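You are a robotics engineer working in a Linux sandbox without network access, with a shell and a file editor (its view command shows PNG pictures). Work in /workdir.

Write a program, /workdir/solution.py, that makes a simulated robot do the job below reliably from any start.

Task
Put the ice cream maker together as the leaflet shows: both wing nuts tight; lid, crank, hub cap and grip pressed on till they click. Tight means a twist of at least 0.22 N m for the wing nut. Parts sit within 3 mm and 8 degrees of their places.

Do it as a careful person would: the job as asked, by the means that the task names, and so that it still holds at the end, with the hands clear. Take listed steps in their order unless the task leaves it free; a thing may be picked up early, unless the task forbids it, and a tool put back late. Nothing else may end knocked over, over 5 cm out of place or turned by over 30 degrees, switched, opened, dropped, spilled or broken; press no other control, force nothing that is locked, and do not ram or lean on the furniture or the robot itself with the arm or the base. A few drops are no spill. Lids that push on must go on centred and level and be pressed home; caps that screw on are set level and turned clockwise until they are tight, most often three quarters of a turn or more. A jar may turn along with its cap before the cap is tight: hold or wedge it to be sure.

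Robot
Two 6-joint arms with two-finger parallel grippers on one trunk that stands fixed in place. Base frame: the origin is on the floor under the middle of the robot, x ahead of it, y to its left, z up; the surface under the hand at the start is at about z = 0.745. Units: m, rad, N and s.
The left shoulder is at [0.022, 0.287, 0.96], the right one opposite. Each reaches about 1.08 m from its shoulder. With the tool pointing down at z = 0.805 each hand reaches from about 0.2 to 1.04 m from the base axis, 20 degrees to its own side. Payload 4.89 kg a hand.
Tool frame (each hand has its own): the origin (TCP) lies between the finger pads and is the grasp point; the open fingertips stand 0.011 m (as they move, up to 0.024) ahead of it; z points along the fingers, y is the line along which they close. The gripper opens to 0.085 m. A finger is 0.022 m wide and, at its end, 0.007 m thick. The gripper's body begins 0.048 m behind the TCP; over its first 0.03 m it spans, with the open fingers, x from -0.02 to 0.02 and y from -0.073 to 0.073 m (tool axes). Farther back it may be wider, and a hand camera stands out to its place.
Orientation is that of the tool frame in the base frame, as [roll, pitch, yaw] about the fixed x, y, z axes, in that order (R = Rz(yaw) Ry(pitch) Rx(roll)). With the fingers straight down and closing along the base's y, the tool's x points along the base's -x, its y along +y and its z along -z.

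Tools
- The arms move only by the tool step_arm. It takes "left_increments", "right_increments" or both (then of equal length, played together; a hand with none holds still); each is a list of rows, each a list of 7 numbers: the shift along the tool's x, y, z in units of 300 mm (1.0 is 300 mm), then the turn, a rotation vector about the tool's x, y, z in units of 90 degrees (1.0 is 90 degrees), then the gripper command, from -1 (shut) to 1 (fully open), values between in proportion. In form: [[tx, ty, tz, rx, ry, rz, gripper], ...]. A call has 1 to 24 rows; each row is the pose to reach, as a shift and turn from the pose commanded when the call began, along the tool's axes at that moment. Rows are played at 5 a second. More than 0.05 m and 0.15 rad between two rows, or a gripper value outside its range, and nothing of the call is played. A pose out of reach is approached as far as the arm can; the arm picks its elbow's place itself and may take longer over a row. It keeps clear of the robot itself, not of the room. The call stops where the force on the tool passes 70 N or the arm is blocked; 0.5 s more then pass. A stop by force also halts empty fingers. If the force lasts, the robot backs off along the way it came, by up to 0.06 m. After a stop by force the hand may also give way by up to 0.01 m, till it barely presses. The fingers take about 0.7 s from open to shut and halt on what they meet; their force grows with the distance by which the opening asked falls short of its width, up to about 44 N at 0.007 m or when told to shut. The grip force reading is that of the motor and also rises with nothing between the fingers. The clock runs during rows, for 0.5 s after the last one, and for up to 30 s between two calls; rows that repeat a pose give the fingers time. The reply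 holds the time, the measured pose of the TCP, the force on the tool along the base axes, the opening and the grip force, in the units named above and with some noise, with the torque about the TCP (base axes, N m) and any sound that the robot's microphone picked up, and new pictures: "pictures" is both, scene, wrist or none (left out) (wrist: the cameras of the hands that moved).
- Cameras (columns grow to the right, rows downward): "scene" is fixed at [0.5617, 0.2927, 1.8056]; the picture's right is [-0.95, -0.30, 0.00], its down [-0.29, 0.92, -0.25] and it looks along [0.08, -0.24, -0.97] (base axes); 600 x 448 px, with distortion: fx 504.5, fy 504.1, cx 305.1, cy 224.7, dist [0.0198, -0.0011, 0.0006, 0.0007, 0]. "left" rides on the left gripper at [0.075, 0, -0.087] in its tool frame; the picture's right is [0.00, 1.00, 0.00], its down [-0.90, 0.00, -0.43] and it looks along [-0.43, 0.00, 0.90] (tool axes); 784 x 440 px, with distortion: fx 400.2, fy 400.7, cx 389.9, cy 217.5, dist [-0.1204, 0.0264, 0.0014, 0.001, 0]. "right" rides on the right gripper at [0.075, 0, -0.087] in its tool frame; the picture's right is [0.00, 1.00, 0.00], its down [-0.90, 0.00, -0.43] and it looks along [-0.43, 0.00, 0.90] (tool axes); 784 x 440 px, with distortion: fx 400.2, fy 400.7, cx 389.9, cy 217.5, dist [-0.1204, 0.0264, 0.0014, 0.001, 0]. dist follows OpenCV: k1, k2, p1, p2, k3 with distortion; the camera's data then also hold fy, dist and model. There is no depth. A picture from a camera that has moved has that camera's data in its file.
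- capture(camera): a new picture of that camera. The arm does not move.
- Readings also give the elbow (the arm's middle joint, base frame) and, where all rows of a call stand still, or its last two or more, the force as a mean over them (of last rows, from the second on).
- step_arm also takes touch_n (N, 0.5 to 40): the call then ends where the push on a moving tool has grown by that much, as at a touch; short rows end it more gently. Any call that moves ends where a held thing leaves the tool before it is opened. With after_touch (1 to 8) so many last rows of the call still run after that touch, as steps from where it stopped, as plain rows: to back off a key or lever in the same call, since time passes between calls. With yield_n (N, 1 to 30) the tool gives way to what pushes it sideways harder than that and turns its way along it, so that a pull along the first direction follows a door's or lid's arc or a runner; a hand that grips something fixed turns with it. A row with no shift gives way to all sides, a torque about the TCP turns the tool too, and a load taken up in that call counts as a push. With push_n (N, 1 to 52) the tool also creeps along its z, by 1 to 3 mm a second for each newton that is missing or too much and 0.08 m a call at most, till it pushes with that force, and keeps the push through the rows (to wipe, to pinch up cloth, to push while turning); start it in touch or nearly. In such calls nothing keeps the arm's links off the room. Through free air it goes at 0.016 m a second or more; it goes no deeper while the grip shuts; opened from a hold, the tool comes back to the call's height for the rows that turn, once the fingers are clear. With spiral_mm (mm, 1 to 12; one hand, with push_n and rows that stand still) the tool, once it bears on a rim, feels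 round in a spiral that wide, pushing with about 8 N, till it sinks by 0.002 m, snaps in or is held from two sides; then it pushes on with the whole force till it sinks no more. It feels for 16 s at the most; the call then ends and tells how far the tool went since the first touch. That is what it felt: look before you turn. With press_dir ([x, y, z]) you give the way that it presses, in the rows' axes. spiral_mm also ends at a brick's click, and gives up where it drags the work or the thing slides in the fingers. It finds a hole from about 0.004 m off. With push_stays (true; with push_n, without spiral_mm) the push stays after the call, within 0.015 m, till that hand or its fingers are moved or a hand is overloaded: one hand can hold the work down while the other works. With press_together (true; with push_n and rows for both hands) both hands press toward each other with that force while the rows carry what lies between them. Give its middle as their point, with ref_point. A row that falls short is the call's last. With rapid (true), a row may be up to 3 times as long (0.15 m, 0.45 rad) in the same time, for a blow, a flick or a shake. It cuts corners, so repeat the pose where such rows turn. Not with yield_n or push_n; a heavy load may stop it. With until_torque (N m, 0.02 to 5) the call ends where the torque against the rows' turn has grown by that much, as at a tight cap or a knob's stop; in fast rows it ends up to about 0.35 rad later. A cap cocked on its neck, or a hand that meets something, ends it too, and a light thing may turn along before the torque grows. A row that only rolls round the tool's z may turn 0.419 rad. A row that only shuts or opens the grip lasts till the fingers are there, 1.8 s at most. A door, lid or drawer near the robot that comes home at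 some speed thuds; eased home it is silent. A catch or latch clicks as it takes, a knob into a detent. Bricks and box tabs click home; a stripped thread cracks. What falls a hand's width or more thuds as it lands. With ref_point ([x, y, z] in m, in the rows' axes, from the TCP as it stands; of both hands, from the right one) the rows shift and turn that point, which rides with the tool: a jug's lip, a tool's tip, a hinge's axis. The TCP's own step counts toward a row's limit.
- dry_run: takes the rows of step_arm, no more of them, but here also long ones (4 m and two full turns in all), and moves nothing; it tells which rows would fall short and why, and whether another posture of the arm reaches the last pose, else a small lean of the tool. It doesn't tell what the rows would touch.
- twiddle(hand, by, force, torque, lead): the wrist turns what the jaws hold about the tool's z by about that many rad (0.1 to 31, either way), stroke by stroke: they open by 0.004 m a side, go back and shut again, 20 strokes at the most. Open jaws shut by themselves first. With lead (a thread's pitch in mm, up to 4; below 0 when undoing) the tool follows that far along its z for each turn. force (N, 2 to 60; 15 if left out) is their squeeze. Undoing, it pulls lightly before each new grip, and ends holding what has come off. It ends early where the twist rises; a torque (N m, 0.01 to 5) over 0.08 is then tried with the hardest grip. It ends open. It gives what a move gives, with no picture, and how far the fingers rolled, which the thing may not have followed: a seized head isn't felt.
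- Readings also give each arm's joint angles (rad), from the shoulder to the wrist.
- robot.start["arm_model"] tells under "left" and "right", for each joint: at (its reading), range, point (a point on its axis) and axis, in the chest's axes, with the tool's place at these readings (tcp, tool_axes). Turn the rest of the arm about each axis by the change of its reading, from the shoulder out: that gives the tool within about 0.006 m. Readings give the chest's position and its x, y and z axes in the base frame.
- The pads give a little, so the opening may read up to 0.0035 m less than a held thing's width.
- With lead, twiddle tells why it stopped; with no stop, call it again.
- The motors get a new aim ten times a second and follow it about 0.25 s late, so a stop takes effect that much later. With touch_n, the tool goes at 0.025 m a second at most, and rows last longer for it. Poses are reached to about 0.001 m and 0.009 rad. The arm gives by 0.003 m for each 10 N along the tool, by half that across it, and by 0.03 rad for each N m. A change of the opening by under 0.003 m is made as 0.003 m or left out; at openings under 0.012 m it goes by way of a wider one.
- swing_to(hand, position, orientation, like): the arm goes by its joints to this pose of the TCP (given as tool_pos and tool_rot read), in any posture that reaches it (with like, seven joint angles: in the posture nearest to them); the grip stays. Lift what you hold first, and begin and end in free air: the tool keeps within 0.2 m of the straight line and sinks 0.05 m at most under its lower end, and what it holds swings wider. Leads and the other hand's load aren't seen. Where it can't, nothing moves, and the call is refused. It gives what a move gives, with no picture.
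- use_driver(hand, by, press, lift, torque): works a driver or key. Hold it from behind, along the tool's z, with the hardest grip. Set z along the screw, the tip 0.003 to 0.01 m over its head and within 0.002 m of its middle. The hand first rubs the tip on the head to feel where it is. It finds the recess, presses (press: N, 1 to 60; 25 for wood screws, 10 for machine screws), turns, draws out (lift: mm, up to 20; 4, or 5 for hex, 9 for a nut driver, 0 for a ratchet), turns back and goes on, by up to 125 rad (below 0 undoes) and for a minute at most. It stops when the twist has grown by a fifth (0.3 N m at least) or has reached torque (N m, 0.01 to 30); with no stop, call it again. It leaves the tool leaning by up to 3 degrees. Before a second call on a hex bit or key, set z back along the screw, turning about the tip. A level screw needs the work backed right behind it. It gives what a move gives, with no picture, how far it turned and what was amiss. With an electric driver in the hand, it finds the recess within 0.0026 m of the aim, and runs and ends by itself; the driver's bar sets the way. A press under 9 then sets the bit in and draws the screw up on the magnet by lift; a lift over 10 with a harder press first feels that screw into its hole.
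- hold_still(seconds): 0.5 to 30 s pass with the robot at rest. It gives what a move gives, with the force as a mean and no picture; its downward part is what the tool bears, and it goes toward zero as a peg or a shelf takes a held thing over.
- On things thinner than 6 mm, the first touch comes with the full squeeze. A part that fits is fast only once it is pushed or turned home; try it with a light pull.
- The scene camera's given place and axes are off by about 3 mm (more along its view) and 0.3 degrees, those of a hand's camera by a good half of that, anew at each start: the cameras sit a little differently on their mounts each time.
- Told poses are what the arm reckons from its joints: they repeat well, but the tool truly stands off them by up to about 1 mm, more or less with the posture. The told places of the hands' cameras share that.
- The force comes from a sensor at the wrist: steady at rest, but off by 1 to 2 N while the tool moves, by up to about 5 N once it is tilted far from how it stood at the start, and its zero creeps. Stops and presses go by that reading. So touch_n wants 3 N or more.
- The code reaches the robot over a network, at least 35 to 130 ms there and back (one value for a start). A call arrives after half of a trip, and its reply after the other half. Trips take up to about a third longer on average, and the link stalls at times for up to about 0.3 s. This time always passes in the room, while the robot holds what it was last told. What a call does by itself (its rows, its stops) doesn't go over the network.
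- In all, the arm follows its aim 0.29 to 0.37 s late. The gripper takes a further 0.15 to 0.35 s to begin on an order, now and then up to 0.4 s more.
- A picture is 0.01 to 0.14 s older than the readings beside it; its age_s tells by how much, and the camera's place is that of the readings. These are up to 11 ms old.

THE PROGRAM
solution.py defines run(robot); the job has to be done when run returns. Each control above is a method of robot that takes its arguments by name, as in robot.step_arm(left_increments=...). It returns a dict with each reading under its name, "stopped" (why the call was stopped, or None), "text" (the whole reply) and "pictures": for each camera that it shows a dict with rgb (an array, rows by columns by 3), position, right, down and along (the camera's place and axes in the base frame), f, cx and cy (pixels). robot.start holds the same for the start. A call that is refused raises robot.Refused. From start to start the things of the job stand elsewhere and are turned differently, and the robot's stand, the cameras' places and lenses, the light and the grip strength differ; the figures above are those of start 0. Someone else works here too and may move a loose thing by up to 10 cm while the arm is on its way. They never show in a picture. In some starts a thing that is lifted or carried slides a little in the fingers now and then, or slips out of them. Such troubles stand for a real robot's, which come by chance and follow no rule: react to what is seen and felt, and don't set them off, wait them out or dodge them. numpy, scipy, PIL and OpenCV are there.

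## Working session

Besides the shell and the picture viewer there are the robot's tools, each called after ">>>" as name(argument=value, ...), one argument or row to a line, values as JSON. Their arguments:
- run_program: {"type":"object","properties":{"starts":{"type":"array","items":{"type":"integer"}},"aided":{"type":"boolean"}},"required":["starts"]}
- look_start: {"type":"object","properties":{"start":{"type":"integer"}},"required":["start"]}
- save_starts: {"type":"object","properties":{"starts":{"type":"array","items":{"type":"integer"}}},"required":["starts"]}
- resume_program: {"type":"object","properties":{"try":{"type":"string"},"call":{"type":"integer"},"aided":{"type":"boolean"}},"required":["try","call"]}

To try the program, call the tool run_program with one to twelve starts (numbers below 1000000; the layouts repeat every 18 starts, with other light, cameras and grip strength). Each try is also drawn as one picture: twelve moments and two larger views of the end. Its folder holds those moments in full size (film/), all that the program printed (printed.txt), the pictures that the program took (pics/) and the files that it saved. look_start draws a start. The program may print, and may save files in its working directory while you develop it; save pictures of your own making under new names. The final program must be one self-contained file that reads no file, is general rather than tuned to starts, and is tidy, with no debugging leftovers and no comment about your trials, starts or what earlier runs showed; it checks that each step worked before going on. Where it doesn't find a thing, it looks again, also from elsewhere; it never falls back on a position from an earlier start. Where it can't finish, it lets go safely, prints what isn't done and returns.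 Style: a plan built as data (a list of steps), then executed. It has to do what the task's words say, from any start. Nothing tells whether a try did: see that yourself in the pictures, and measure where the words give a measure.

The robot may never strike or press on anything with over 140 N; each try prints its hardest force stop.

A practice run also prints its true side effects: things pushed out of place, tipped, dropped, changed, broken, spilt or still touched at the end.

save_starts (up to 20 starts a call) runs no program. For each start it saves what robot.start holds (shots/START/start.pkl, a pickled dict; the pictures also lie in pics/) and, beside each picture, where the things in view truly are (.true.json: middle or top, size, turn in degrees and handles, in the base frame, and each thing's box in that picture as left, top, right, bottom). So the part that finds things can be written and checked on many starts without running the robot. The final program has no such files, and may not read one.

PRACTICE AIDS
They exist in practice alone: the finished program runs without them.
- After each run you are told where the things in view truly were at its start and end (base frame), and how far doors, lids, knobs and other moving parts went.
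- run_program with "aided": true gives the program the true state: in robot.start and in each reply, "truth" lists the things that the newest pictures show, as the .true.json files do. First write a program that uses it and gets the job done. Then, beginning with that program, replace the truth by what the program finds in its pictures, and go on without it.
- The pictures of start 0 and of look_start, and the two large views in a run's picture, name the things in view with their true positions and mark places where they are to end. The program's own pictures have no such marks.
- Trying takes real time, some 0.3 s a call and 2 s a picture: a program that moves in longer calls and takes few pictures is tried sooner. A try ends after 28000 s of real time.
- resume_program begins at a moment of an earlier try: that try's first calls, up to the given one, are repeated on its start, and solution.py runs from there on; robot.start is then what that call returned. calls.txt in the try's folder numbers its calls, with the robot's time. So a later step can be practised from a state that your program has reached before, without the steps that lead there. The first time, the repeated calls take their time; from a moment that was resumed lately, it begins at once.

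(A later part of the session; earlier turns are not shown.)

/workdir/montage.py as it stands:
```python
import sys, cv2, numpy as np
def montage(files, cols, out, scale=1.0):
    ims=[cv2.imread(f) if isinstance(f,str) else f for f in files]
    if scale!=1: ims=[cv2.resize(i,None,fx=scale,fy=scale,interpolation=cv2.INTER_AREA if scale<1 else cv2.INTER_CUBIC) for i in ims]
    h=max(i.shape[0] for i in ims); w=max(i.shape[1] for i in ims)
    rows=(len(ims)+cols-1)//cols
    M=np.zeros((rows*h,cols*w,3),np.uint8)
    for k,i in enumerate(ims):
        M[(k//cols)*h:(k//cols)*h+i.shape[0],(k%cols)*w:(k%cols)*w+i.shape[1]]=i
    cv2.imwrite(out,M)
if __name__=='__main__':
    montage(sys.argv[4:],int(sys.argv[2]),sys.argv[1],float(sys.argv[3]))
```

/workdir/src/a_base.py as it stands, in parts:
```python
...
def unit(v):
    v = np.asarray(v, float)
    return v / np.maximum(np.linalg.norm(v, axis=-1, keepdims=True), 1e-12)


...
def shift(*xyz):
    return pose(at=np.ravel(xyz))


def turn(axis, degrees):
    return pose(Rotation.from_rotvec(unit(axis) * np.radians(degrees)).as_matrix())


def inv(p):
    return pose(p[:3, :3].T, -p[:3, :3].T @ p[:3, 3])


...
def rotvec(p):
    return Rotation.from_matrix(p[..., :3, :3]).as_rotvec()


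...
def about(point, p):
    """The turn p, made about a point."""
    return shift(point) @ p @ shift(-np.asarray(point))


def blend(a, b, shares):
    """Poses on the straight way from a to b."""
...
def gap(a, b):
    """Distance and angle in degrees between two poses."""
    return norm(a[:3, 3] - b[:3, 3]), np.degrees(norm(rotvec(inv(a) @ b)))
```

View /workdir/v/a.png

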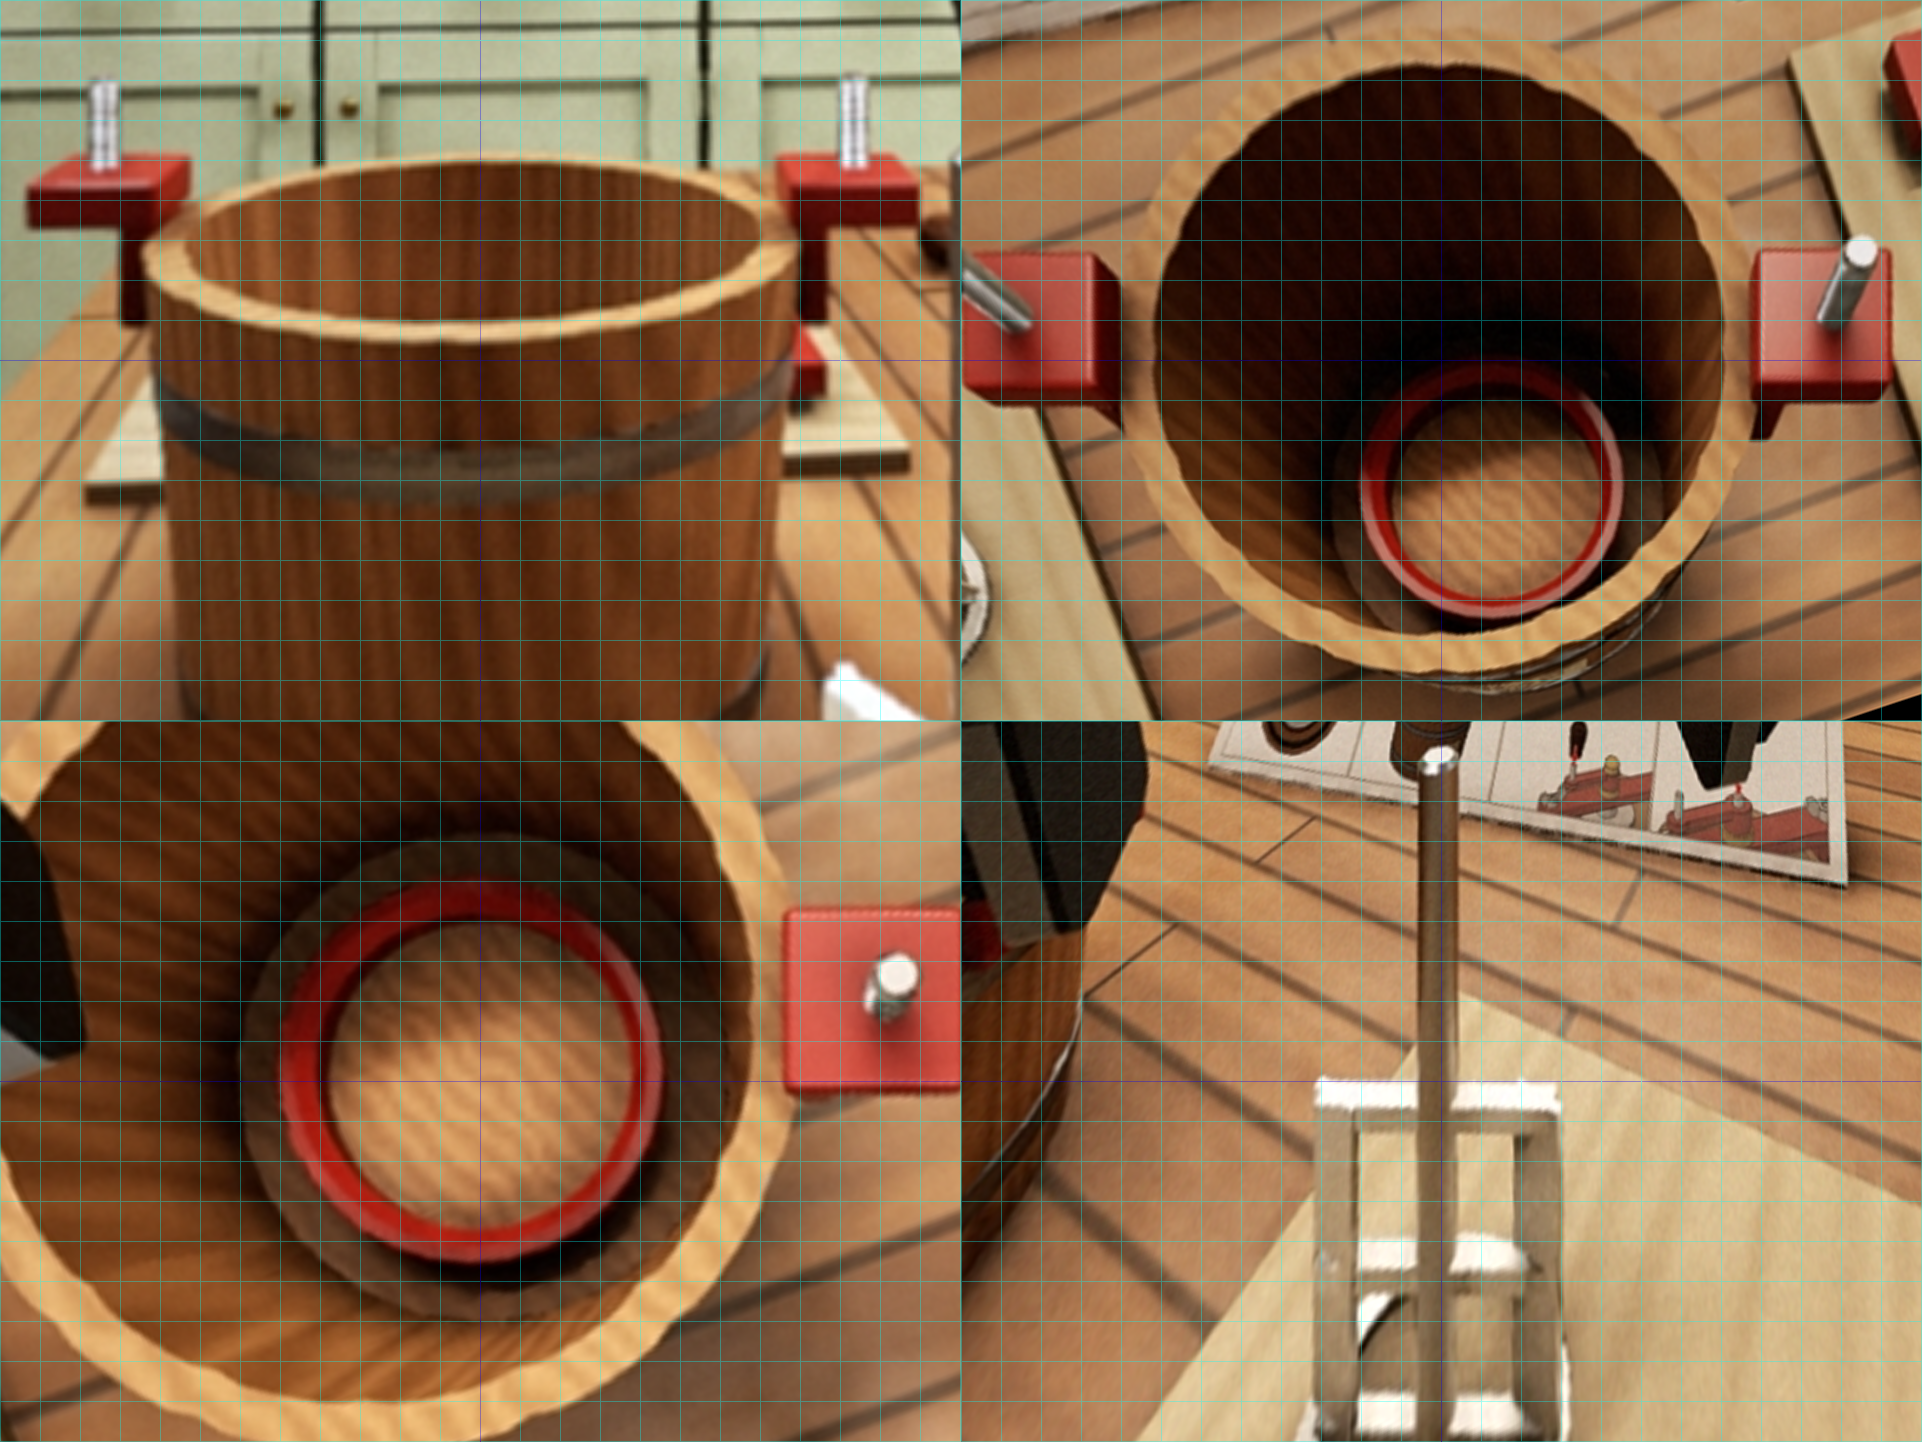

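View /workdir/v/b.png

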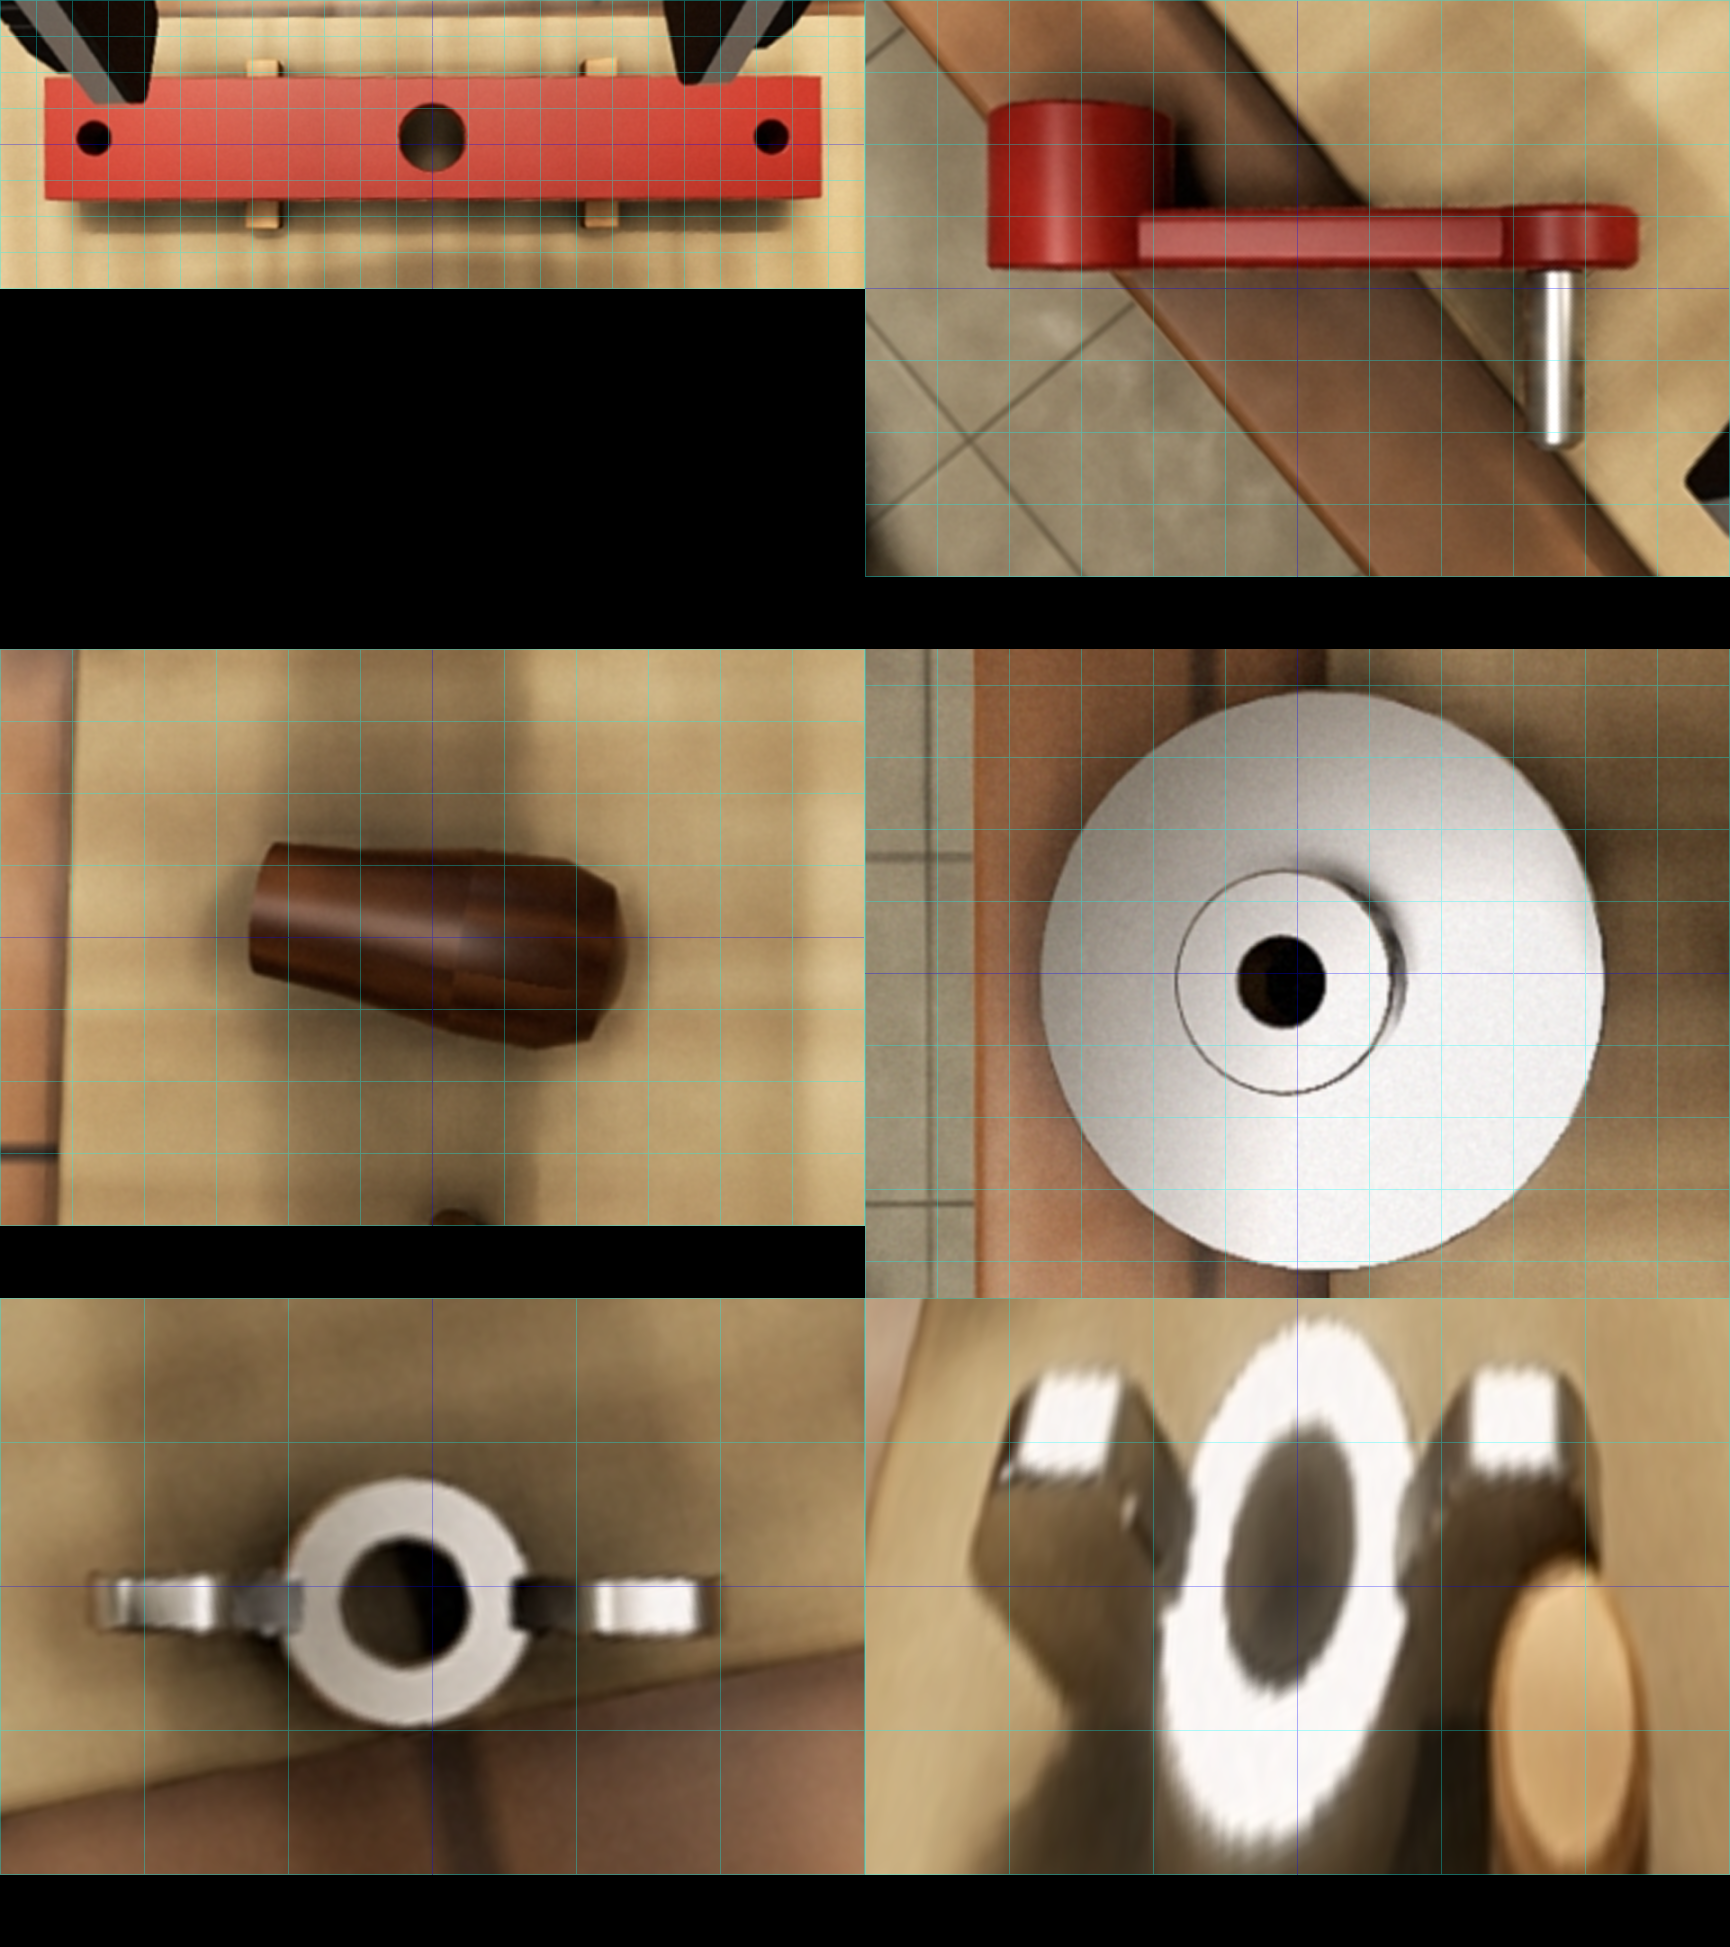

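```bash
cd /workdir && cat > dev/exlib2.py <<'E'
import pickle
np.set_printoptions(precision=4, suppress=True, linewidth=160)
DOWN=pose(np.diag([-1.,1,-1]))
CAM=pose(np.array([[0,1,0],[-0.9022,0,-0.4315],[-0.4315,0,0.9022]]).T,[0.075,0,-0.087])
def tip(w): return np.sqrt(0.0575**2-(w/2-0.0057)**2)-0.033
def look(eye,target,down=(1,0,0)):
    a=unit(np.array(target)-eye); d=np.array(down,float); d=unit(d-a*(a@d)); r=np.cross(d,a)
    return pose(np.array([r,d,a]).T,eye)@inv(CAM)
def dn(p,yaw=0): return shift(p)@turn(Z,yaw)@DOWN
class E:
    def __init__(s,robot):
        s.r=robot; s.last=robot.start
        if 'left_tool_pos' not in s.last: s.last=robot.hold_still(seconds=0.5)
        s.g={h:(-1. if s.last[h+'_finger_force']>10 else min(1,s.last[h+'_gripper_width']/0.0425-1)) for h in('left','right')}
    def pose(s,h): return pose(Rotation.from_euler('xyz',s.last[h+'_tool_rot']).as_matrix(),s.last[h+'_tool_pos'])
    def log(s,h,tag):
        L=s.last
        extra={k:v for k,v in L.items() if not k.startswith(('left_','right_','chest')) and k not in('text','pictures','time_s','truth','stopped')}
        print(f"{tag:10s} t={L['time_s']} p={L[h+'_tool_pos']} F={L[h+'_ft_force']} M={L[h+'_ft_torque']} w={L[h+'_gripper_width']} g={L[h+'_finger_force']}",L['stopped'] or '',extra or '')
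    def path(s,h,Ts,step=0.044,astep=8,tag=None,hold=1,**kw):
        P=[]; a=s.pose(h)
        for b in Ts:
            d,an=gap(a,b); n=max(1,int(np.ceil(max(d/step,an/astep))))
            P+=list(blend(a,b,np.arange(1,n+1)/n)); a=b
        P+=[a]*hold
        while P:
            D=inv(s.pose(h))@np.array(P[:24]); P=P[24:]
            rows=np.c_[D[:,:3,3]/0.3,rotvec(D)/(np.pi/2),np.full(len(D),s.g[h])]
            s.last=s.r.step_arm(**{h+'_increments':rows.tolist()},**kw)
            if s.last['stopped']: break
        if tag or s.last['stopped']: s.log(h,tag or 'move')
    def move(s,h,T,**kw): s.path(h,[T],**kw)
    def rel(s,h,d,**kw): s.move(h,shift(d)@s.pose(h),**kw)
    def over(s,h,T,z=1.03,**kw):
        a=s.pose(h).copy(); b=T.copy(); a[2,3]=max(z,a[2,3]); b[2,3]=max(z,b[2,3]); s.path(h,[a,b,T],**kw)
    def grip(s,h,w):
        s.g[h]=float(np.clip(w/0.0425-1,-1,1))
        s.last=s.r.step_arm(**{h+'_increments':[[0,0,0,0,0,0,s.g[h]]]}); s.log(h,'grip')
    def push(s,h,n,rows=10,**kw):
        s.last=s.r.step_arm(**{h+'_increments':[[0,0,0,0,0,0,s.g[h]]]*rows},push_n=n,**kw); s.log(h,f'push{n}')
    def snap(s,cam,name):
        r=s.r.capture(camera=cam); p=r['pictures'][cam]
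        pickle.dump({'pic':p,'truth':r.get('truth'),'read':{k:v for k,v in s.last.items() if k not in('pictures','truth')}},open(f'{name}.pkl','wb'))
        cv2.imwrite(f'{name}.png',p['rgb'][:,:,::-1]); return r
    def truth(s,name,cam='scene'):
        r=s.r.capture(camera=cam)
        l=[t for t in r['truth'] if t['name'].endswith(name)]
        print('   TRUTH',name,[(t['centre'],t['yaw'],t['tilt'],t['foot_top_z']) for t in l]); return l
    def park(s,h): s.over(h,dn([0.5,0.5 if h=='left' else -0.5,1.08]))
    def show(s,h,name,dz=0.02,d=0.17):
        o='left' if h=='right' else 'right'; sg=1 if h=='left' else -1
        c=np.array([0.6,0.08*sg,1.1])
        s.over(h,dn(c+[0,0,dz],90*sg),z=1.1); s.snap(h,name+'_own')
        eye=c+[0,-sg*d,0.0]
        s.over(o,look(eye+[0,-0.1*sg,0],c+[0,0,0.0],(0,0,1)),z=1.1)
        s.move(o,look(eye,c+[0,0,0.02],(0,0,1))); s.snap(o,name+'_a')
        s.move(h,dn(c+[0,0,dz],0)); s.snap(o,name+'_b')
        s.move(h,about(c,turn(X,-50*sg))@dn(c+[0,0,dz],45*sg)); s.snap(o,name+'_c')
        s.move(h,dn(c+[0,0,dz],0))
        s.rel(o,[0,-0.15*sg,0]); s.park(o)
E
cat > dev/e5.py <<'E'
def run(robot):
    x=E(robot); h='left'
    x.park('right')
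    tub=np.array([0.697,0.095,0])
    # can
    x.over(h,dn([0.784,0.5,0.86-0.02+tip(0.076)]),tag='at can'); x.grip(h,0)
    x.rel(h,[0,0,0.05],tag='lift'); x.show(h,'can',0.04,0.22)
    x.over(h,dn(tub+[0,0,0.88]),z=1.05); x.snap(h,'can_over')
    x.rel(h,[0,0,-0.035],step=0.004,touch_n=6,tag='can down'); x.push(h,10); x.grip(h,0.085); x.rel(h,[0,0,0.15]); x.snap(h,'can_in'); x.truth('can',h)
    # dasher
    x.grip(h,0.04)
    x.over(h,dn([0.789,0.321,0.927-0.02+tip(0.01)],44),tag='at dasher'); x.grip(h,0)
    x.rel(h,[0,0,0.15],tag='lift'); x.show(h,'dasher',0.1,0.26)
    x.over(h,dn(tub+[0,0,1.03],-10),z=1.1); x.snap(h,'dasher_over')
    x.rel(h,[0,0,-0.07],step=0.01,tag='dasher mid')
    x.rel(h,[0,0,-0.04],step=0.004,touch_n=5,tag='dasher dn'); x.grip(h,0.04); x.rel(h,[0,0,0.07]); x.snap(h,'dasher_in'); x.truth('dasher',h)
    # lid
    x.grip(h,0.05)
    x.over(h,dn([0.628,0.529,0.779-0.011+tip(0.03)]),tag='at lid'); x.grip(h,0)
    x.rel(h,[0,0,0.05],tag='lift'); x.show(h,'lid',0.025,0.18)
    x.over(h,dn(tub+[0,0,0.985]),z=1.05); x.snap(h,'lid_over')
    x.rel(h,[0,0,-0.09],step=0.004,touch_n=6,tag='lid down'); x.snap(h,'lid_touch')
E
cat src/a_base.py dev/exlib2.py dev/e5.py > solution.py
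```

```text
(no output)
```

>>> run_program(
  starts=[5],
  aided=true,
)

```text
start 5: the program ran to its end; ended at 132 s after 68 calls; force stops 0; side effects: ic lid is still touched; picture: runs/008_start5/film.png
truly, at the start (base frame, m): ice cream maker tub middle [0.697, 0.095, 0.826], turned 170.0 degrees; cream can middle [0.784, 0.5, 0.807], turned -4.0 degrees; dasher middle [0.789, 0.321, 0.841], turned 44.0 degrees; freezer bridge middle [0.82, -0.19, 0.769], turned -90.0 degrees; shaft bushing middle [0.664, 0.354, 0.765], turned -113.0 degrees; cream can lid middle [0.628, 0.529, 0.767], turned 21.0 degrees; wing nut middle [0.701, -0.138, 0.765], turned 170.0 degrees; wing nut middle [0.776, -0.061, 0.765], turned -85.0 degrees; freezer crank middle [0.64, -0.138, 0.777], turned -90.0 degrees; hub cap middle [0.59, -0.284, 0.764], turned -2.0 degrees; crank grip middle [0.77, -0.383, 0.758], turned 136.0 degrees; second ice cream maker parts board middle [0.72, -0.19, 0.759], turned -90.0 degrees; first ice cream maker parts board middle [0.696, 0.411, 0.756], turned -90.0 degrees
truly, at the end (base frame, m): ice cream maker tub middle [0.697, 0.095, 0.826], turned 170.0 degrees; cream can middle [0.697, 0.095, 0.813], turned -4.0 degrees; dasher middle [0.696, 0.096, 0.851], turned -4.0 degrees; freezer bridge middle [0.82, -0.19, 0.769], turned -90.0 degrees; shaft bushing middle [0.664, 0.354, 0.765], turned -113.0 degrees; cream can lid middle [0.697, 0.095, 0.871], turned 22.0 degrees; wing nut middle [0.701, -0.138, 0.765], turned 170.0 degrees; wing nut middle [0.776, -0.061, 0.765], turned -85.0 degrees; freezer crank middle [0.64, -0.138, 0.777], turned -90.0 degrees; hub cap middle [0.59, -0.284, 0.764],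 turned -2.0 degrees; crank grip middle [0.77, -0.383, 0.758], turned 136.0 degrees; second ice cream maker parts board middle [0.72, -0.19, 0.759], turned -90.0 degrees; first ice cream maker parts board middle [0.696, 0.411, 0.756], turned -90.0 degrees; ice cream maker leaflet middle [1.072, 0.065, 0.878], turned -106.0 degrees
g=0.0  {"left joints allow a turn about the tool's z of": [3.665, -2.269]}
grip       t=54.2 p=[0.7898, 0.3207, 0.9316] F=[-0.2, 0.1, 0.4] M=[-0.04, -0.05, 0.01] w=0.01 g=49.7  {"left joints allow a turn about the tool's z of": [3.665, -2.269]}
lift       t=56.0 p=[0.7895, 0.3207, 1.0824] F=[-0.4, -0.4, -1.2] M=[0.05, -0.06, -0.01] w=0.01 g=48.2  {"left joints allow a turn about the tool's z of": [3.665, -2.269]}
dasher mid t=85.0 p=[0.697, 0.0958, 0.9598] F=[0.0, -0.5, 0.1] M=[0.04, -0.01, 0.01] w=0.01 g=48.5  {"left joints allow a turn about the tool's z of": [3.142, -2.793]}
dasher dn  t=87.2 p=[0.6973, 0.0959, 0.9415] F=[-0.2, -0.4, 1.7] M=[0.0, -0.11, 0.01] w=0.01 g=48.7 stopped in row 8 (left hand): the force on the tool changed by as much as was asked; the commanded pose now lies on the row's line, as far along as the tool got {"left joints allow a turn about the tool's z of": [3.142, -2.793], 'stopped in row 8 (left hand)': "the force on the tool changed by as much as was asked; the commanded pose now lies on the row's line, as far along as the tool got"}
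grip       t=88.7 p=[0.6973, 0.0959, 0.9415] F=[-0.5, -0.4, 0.4] M=[0.05, -0.08, 0.01] w=0.0404 g=0.0  {"left joints allow a turn about the tool's z of": [3.142, -2.793]}
   TRUTH dasher [([0.697, 0.096, 0.851], -4.0, 0, [0.765, 0.937])]
grip       t=91.7 p=[0.697, 0.0958, 1.0115] F=[-0.8, -0.4, 0.2] M=[0.04, -0.12, -0.01] w=0.0504 g=0.0  {"left joints allow a turn about the tool's z of": [3.142, -2.793]}
at lid     t=96.0 p=[0.6278, 0.53, 0.7936] F=[-0.8, -0.7, 0.5] M=[0.08, -0.11, 0.01] w=0.0504 g=0.1  {"left joints allow a turn about the tool's z of": [2.618, -3.491]}
grip       t=97.6 p=[0.6278, 0.5301, 0.7936] F=[-0.8, -0.5, 0.3] M=[0.08, -0.11, 0.01] w=0.0276 g=49.2  {"left joints allow a turn about the tool's z of": [2.618, -3.491]}
lift       t=99.0 p=[0.628, 0.53, 0.8439] F=[-0.3, -0.2, -1.5] M=[0.01, -0.05, -0.01] w=0.0276 g=48.8  {"left joints allow a turn about the tool's z of": [2.618, -3.491]}
lid down   t=132.3 p=[0.6974, 0.0945, 0.904] F=[-0.8, 0.1, 1.4] M=[0.02, -0.11, 0.03] w=0.0276 g=49.0 stopped in row 24 (left hand): the force on the tool changed by as much as was asked; the commanded pose now lies on the row's line, as far along as the tool got {"left joints allow a turn about the tool's z of": [3.316, -2.793], 'stopped in row 24 (left hand)': "the force on the tool changed by as much as was asked; the commanded pose now lies on the row's line, as far along as the tool got"}
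```

```bash
cd /workdir; d=$(ls -d runs/* | tail -1); cat $d/printed.txt; tail -3 $d/calls.txt; python3 - $d <<'E'
import sys; sys.path.insert(0,'dev')
from meas import *
d=sys.argv[1]
ims=[]
for n in ['can_own','can_a','can_c','can_over','can_in','dasher_own','dasher_a','dasher_b','dasher_c','dasher_in','lid_own','lid_a','lid_c','lid_over','lid_touch']:
    try: ims.append(cv2.imread(f'{d}/{n}.png')[::-1,::-1][:,170:614])
    except Exception as e: print(n,e)
montage(ims,4,'v/a.png')
E
```

```text
at can     t=6.3 p=[0.784, 0.4996, 0.8543] F=[-0.7, -0.5, -0.2] M=[0.06, -0.1, 0.01] w=0.0852 g=0.0  {"left joints allow a turn about the tool's z of": [2.618, -3.316]}
grip       t=8.6 p=[0.784, 0.4996, 0.8546] F=[-0.3, -0.3, -0.3] M=[0.05, -0.06, 0.0] w=0.0756 g=48.0  {"left joints allow a turn about the tool's z of": [2.618, -3.316]}
lift       t=10.0 p=[0.7842, 0.4997, 0.9044] F=[-0.3, -0.6, -2.5] M=[0.07, -0.05, -0.01] w=0.0756 g=48.0  {"left joints allow a turn about the tool's z of": [2.618, -3.316]}
can down   t=40.7 p=[0.6971, 0.0953, 0.8603] F=[-0.9, -0.4, 0.7] M=[0.06, -0.13, 0.01] w=0.0756 g=48.0 stopped in row 8 (left hand): the force on the tool changed by as much as was asked; the commanded pose now lies on the row's line, as far along as the tool got {"left joints allow a turn about the tool's z of": [3.316, -2.793], 'stopped in row 8 (left hand)': "the force on the tool changed by as much as was asked; the commanded pose now lies on the row's line, as far along as the tool got"}
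push10     t=43.5 p=[0.6975, 0.0952, 0.8602] F=[1.3, 2.7, 7.7] M=[-0.04, 0.02, 0.0] w=0.0756 g=48.0  {"left joints allow a turn about the tool's z of": [3.316, -2.793]}
grip       t=45.7 p=[0.6975, 0.0952, 0.8602] F=[-0.4, 0.1, -0.1] M=[-0.02, -0.06, 0.0] w=0.0848 g=0.1  {"left joints allow a turn about the tool's z of": [3.316, -2.793]}
   TRUTH can [([0.698, 0.095, 0.813], -4.0, 0, [0.761, 0.866])]
grip       t=49.5 p=[0.697, 0.0951, 1.0055] F=[-0.5, -1.0, -0.4] M=[0.12, -0.07, 0.0] w=0.0404 g=0.1  {"left joints allow a turn about the tool's z of": [3.316, -2.793]}
at dasher  t=52.4 p=[0.7898, 0.3206, 0.9315] F=[-0.1, 0.2, 0.5] M=[-0.05, -0.02, 0.01] w=0.0404 g=0.0  {"left joints allow a turn about the tool's z of": [3.665, -2.269]}
grip       t=54.2 p=[0.7898, 0.3207, 0.9316] F=[-0.2, 0.1, 0.4] M=[-0.04, -0.05, 0.01] w=0.01 g=49.7  {"left joints allow a turn about the tool's z of": [3.665, -2.269]}
lift       t=56.0 p=[0.7895, 0.3207, 1.0824] F=[-0.4, -0.4, -1.2] M=[0.05, -0.06, -0.01] w=0.01 g=48.2  {"left joints allow a turn about the tool's z of": [3.665, -2.269]}
dasher mid t=85.0 p=[0.697, 0.0958, 0.9598] F=[0.0, -0.5, 0.1] M=[0.04, -0.01, 0.01] w=0.01 g=48.5  {"left joints allow a turn about the tool's z of": [3.142, -2.793]}
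dasher dn  t=87.2 p=[0.6973, 0.0959, 0.9415] F=[-0.2, -0.4, 1.7] M=[0.0, -0.11, 0.01] w=0.01 g=48.7 stopped in row 8 (left hand): the force on the tool changed by as much as was asked; the commanded pose now lies on the row's line, as far along as the tool got {"left joints allow a turn about the tool's z of": [3.142, -2.793], 'stopped in row 8 (left hand)': "the force on the tool changed by as much as was asked; the commanded pose now lies on the row's line, as far along as the tool got"}
grip       t=88.7 p=[0.6973, 0.0959, 0.9415] F=[-0.5, -0.4, 0.4] M=[0.05, -0.08, 0.01] w=0.0404 g=0.0  {"left joints allow a turn about the tool's z of": [3.142, -2.793]}
   TRUTH dasher [([0.697, 0.096, 0.851], -4.0, 0, [0.765, 0.937])]
grip       t=91.7 p=[0.697, 0.0958, 1.0115] F=[-0.8, -0.4, 0.2] M=[0.04, -0.12, -0.01] w=0.0504 g=0.0  {"left joints allow a turn about the tool's z of": [3.142, -2.793]}
at lid     t=96.0 p=[0.6278, 0.53, 0.7936] F=[-0.8, -0.7, 0.5] M=[0.08, -0.11, 0.01] w=0.0504 g=0.1  {"left joints allow a turn about the tool's z of": [2.618, -3.491]}
grip       t=97.6 p=[0.6278, 0.5301, 0.7936] F=[-0.8, -0.5, 0.3] M=[0.08, -0.11, 0.01] w=0.0276 g=49.2  {"left joints allow a turn about the tool's z of": [2.618, -3.491]}
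lift       t=99.0 p=[0.628, 0.53, 0.8439] F=[-0.3, -0.2, -1.5] M=[0.01, -0.05, -0.01] w=0.0276 g=48.8  {"left joints allow a turn about the tool's z of": [2.618, -3.491]}
lid down   t=132.3 p=[0.6974, 0.0945, 0.904] F=[-0.8, 0.1, 1.4] M=[0.02, -0.11, 0.03] w=0.0276 g=49.0 stopped in row 24 (left hand): the force on the tool changed by as much as was asked; the commanded pose now lies on the row's line, as far along as the tool got {"left joints allow a turn about the tool's z of": [3.316, -2.793], 'stopped in row 24 (left hand)': "the force on the tool changed by as much as was asked; the commanded pose now lies on the row's line, as far along as the tool got"}
66 127.0 s capture
67 132.3 s step_arm
68 132.4 s capture
```

View /workdir/v/a.png

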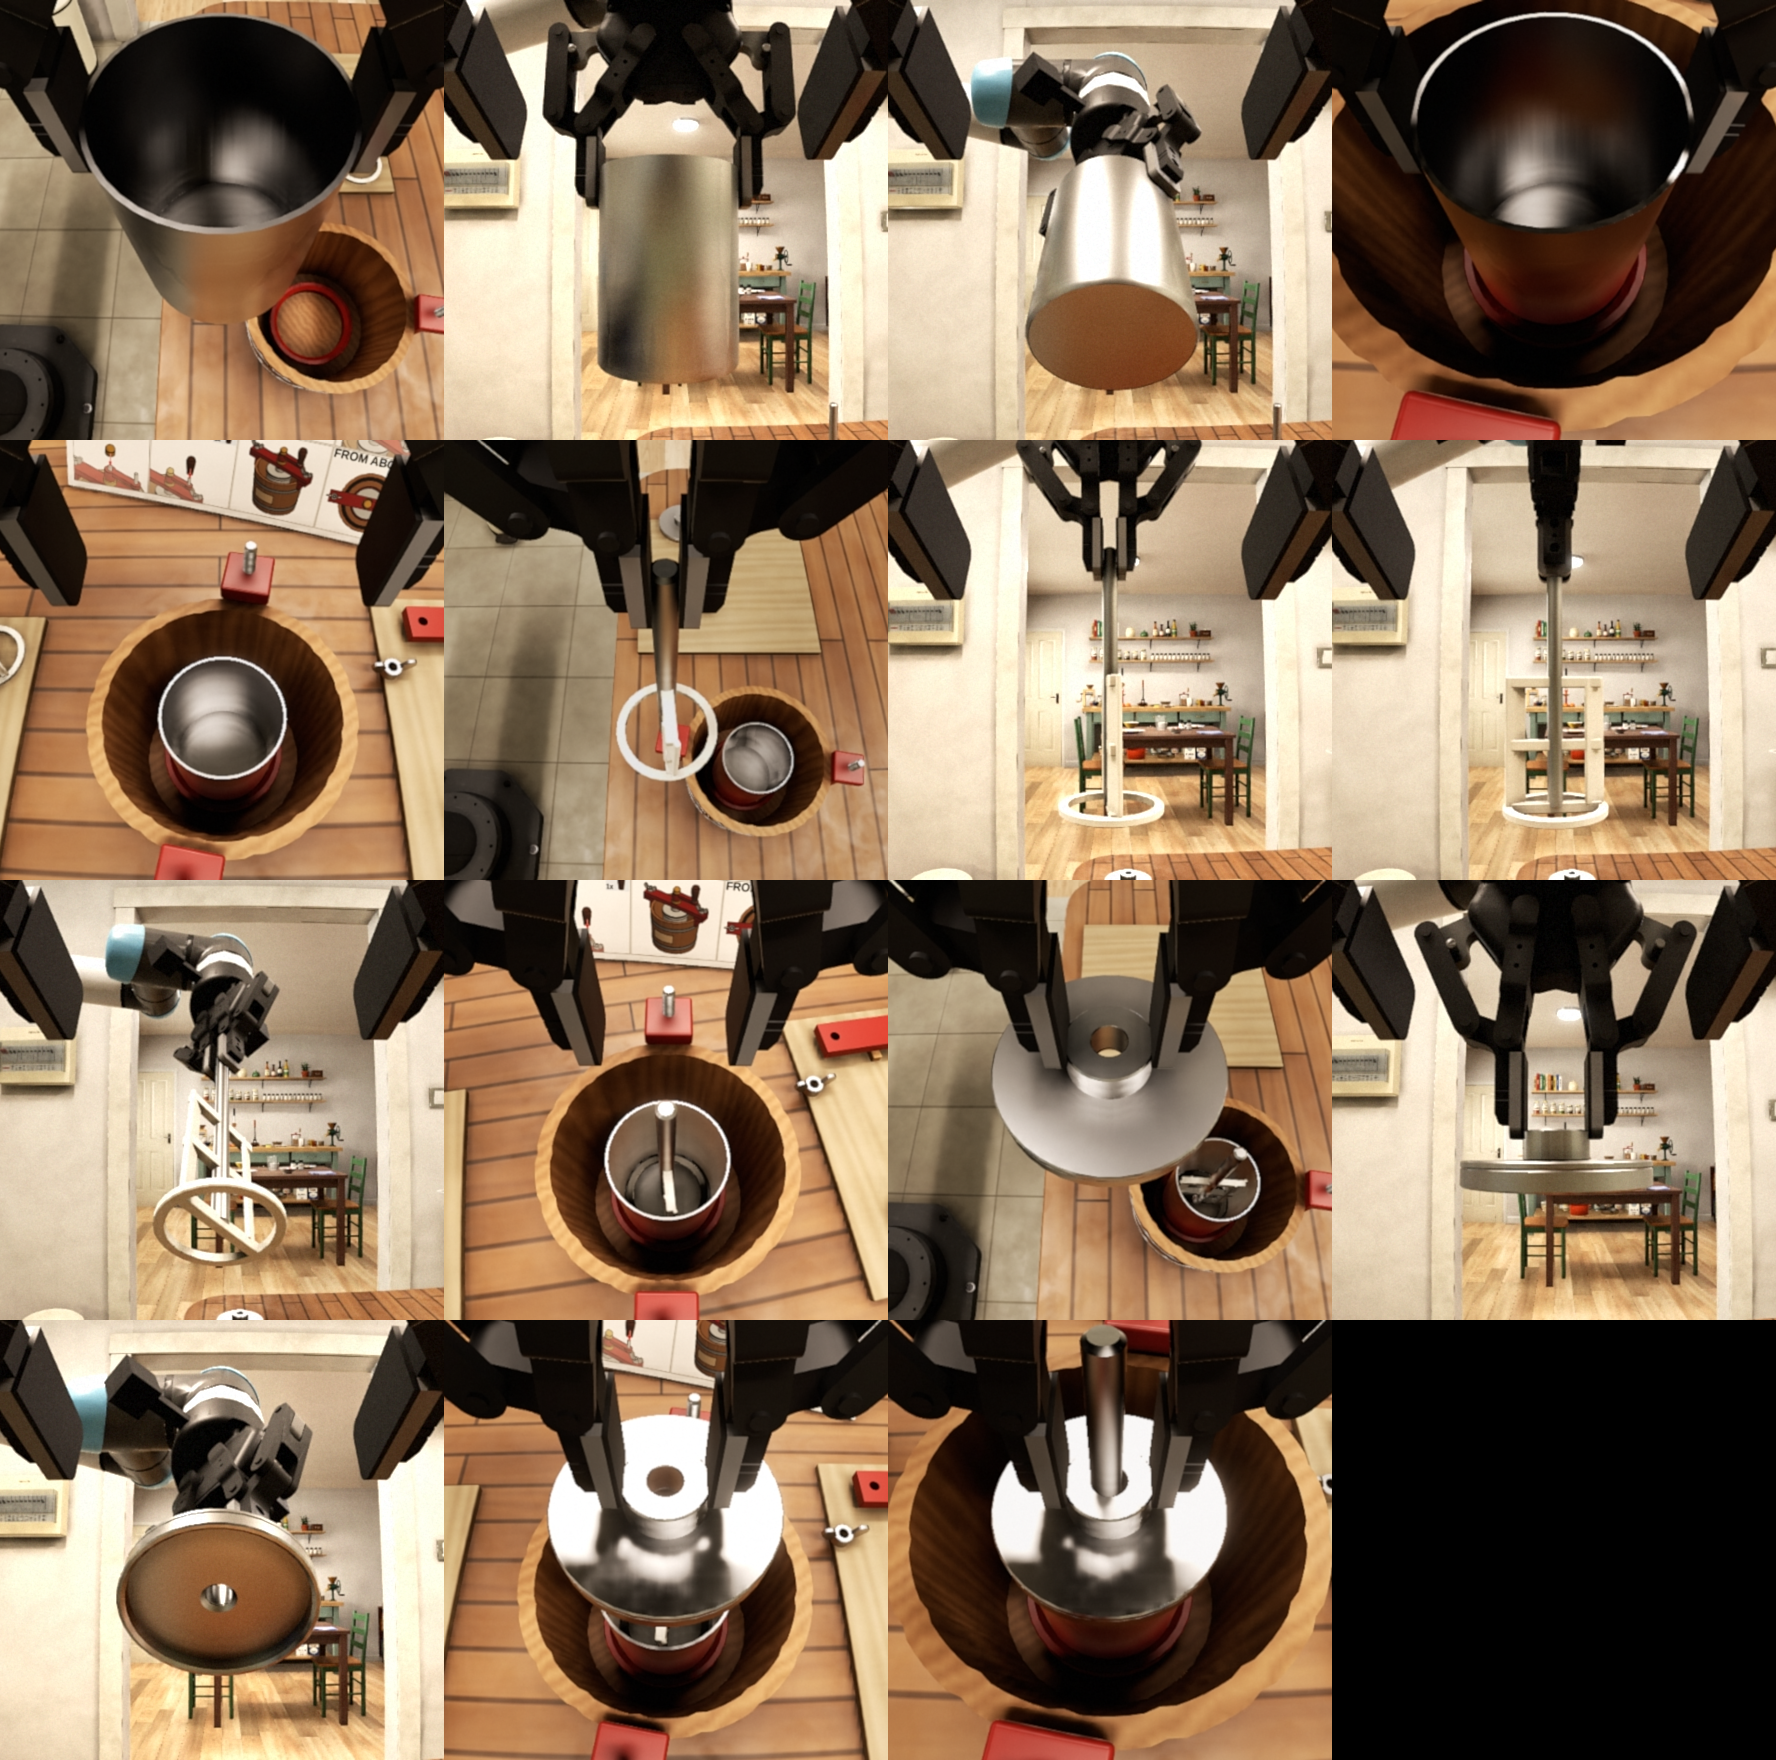

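```bash
cd /workdir && python3 - <<'E'
s=open('dev/exlib2.py').read()
s=s.replace("not k.startswith(('left_','right_','chest'))","not k.startswith(('left_','right_','chest','left joints','right joints','stopped'))").replace("L['stopped'] or ''","(L['stopped'] or '')[:110]")
open('dev/exlib2.py','w').write(s)
E
cat > dev/e6.py <<'E'
def run(robot):
    x=E(robot); h='left'
    tub=np.array([0.697,0.095,0])
    for n in (10,20,30,45): x.push(h,n,8)
    print(x.last['text'])
    x.grip(h,0.04); x.rel(h,[0,0,0.09]); x.snap(h,'lid_in'); x.truth('lid',h)
    x.over(h,dn([0.6,0.4,1.05]))
    h='right'; x.grip(h,0.055)
    # bridge lies along y; close along x; held 45 mm off its middle
    x.over(h,dn([0.82,-0.19,0.769-0.008+tip(0.034)],90),tag='at bridge'); x.grip(h,0)
    x.rel(h,[0,0,0.05],tag='lift')
    x.over(h,dn(tub+[0,0,0.97],-10),z=1.0,tag='over'); x.snap(h,'bridge_over')
    x.rel(h,[0,0,-0.085],step=0.005,touch_n=5,tag='bridge dn'); x.snap(h,'bridge_touch')
    x.push(h,10,5,spiral_mm=3); print(x.last['text'][:600])
    x.grip(h,0.05); x.rel(h,[0,0,0.09]); x.snap(h,'bridge_in'); x.truth('bridge',h)
    x.park(h)
    h='left'; x.grip(h,0.045)
    x.over(h,dn([0.664,0.354,0.776-0.0095+tip(0.03)],90),tag='at bush'); x.grip(h,0)
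    x.rel(h,[0,0,0.05],tag='lift'); x.show(h,'bush',0.025,0.16)
    x.over(h,dn(tub+[0,0,0.985],-10),z=1.05,tag='over'); x.snap(h,'bush_over')
    x.rel(h,[0,0,-0.075],step=0.005,touch_n=5,tag='bush down'); x.snap(h,'bush_touch')
    x.push(h,10,5,spiral_mm=3); print(x.last['text'][:600])
    x.grip(h,0.045); x.rel(h,[0,0,0.07]); x.snap(h,'bush_in'); x.truth('bushing',h)
    x.park(h)
    h='right'; x.grip(h,0.035)
    x.over(h,dn([0.701,-0.138,0.755+0.003+tip(0.018)],-10),tag='at nut'); x.grip(h,0)
    x.rel(h,[0,0,0.05],tag='lift'); x.show(h,'nut',0.02,0.16)
    s=tub+0.094*np.array([np.cos(np.radians(170)),np.sin(np.radians(170)),0])
    x.over(h,dn(s+[0,0,0.945],-10),z=1.05,tag='over'); x.snap(h,'nut_over')
    x.rel(h,[0,0,-0.03],step=0.003,touch_n=4,tag='nut down'); x.snap(h,'nut_touch'); x.truth('nut',h)
E
cat src/a_base.py dev/exlib2.py dev/e6.py > solution.py
```

```text
(no output)
```

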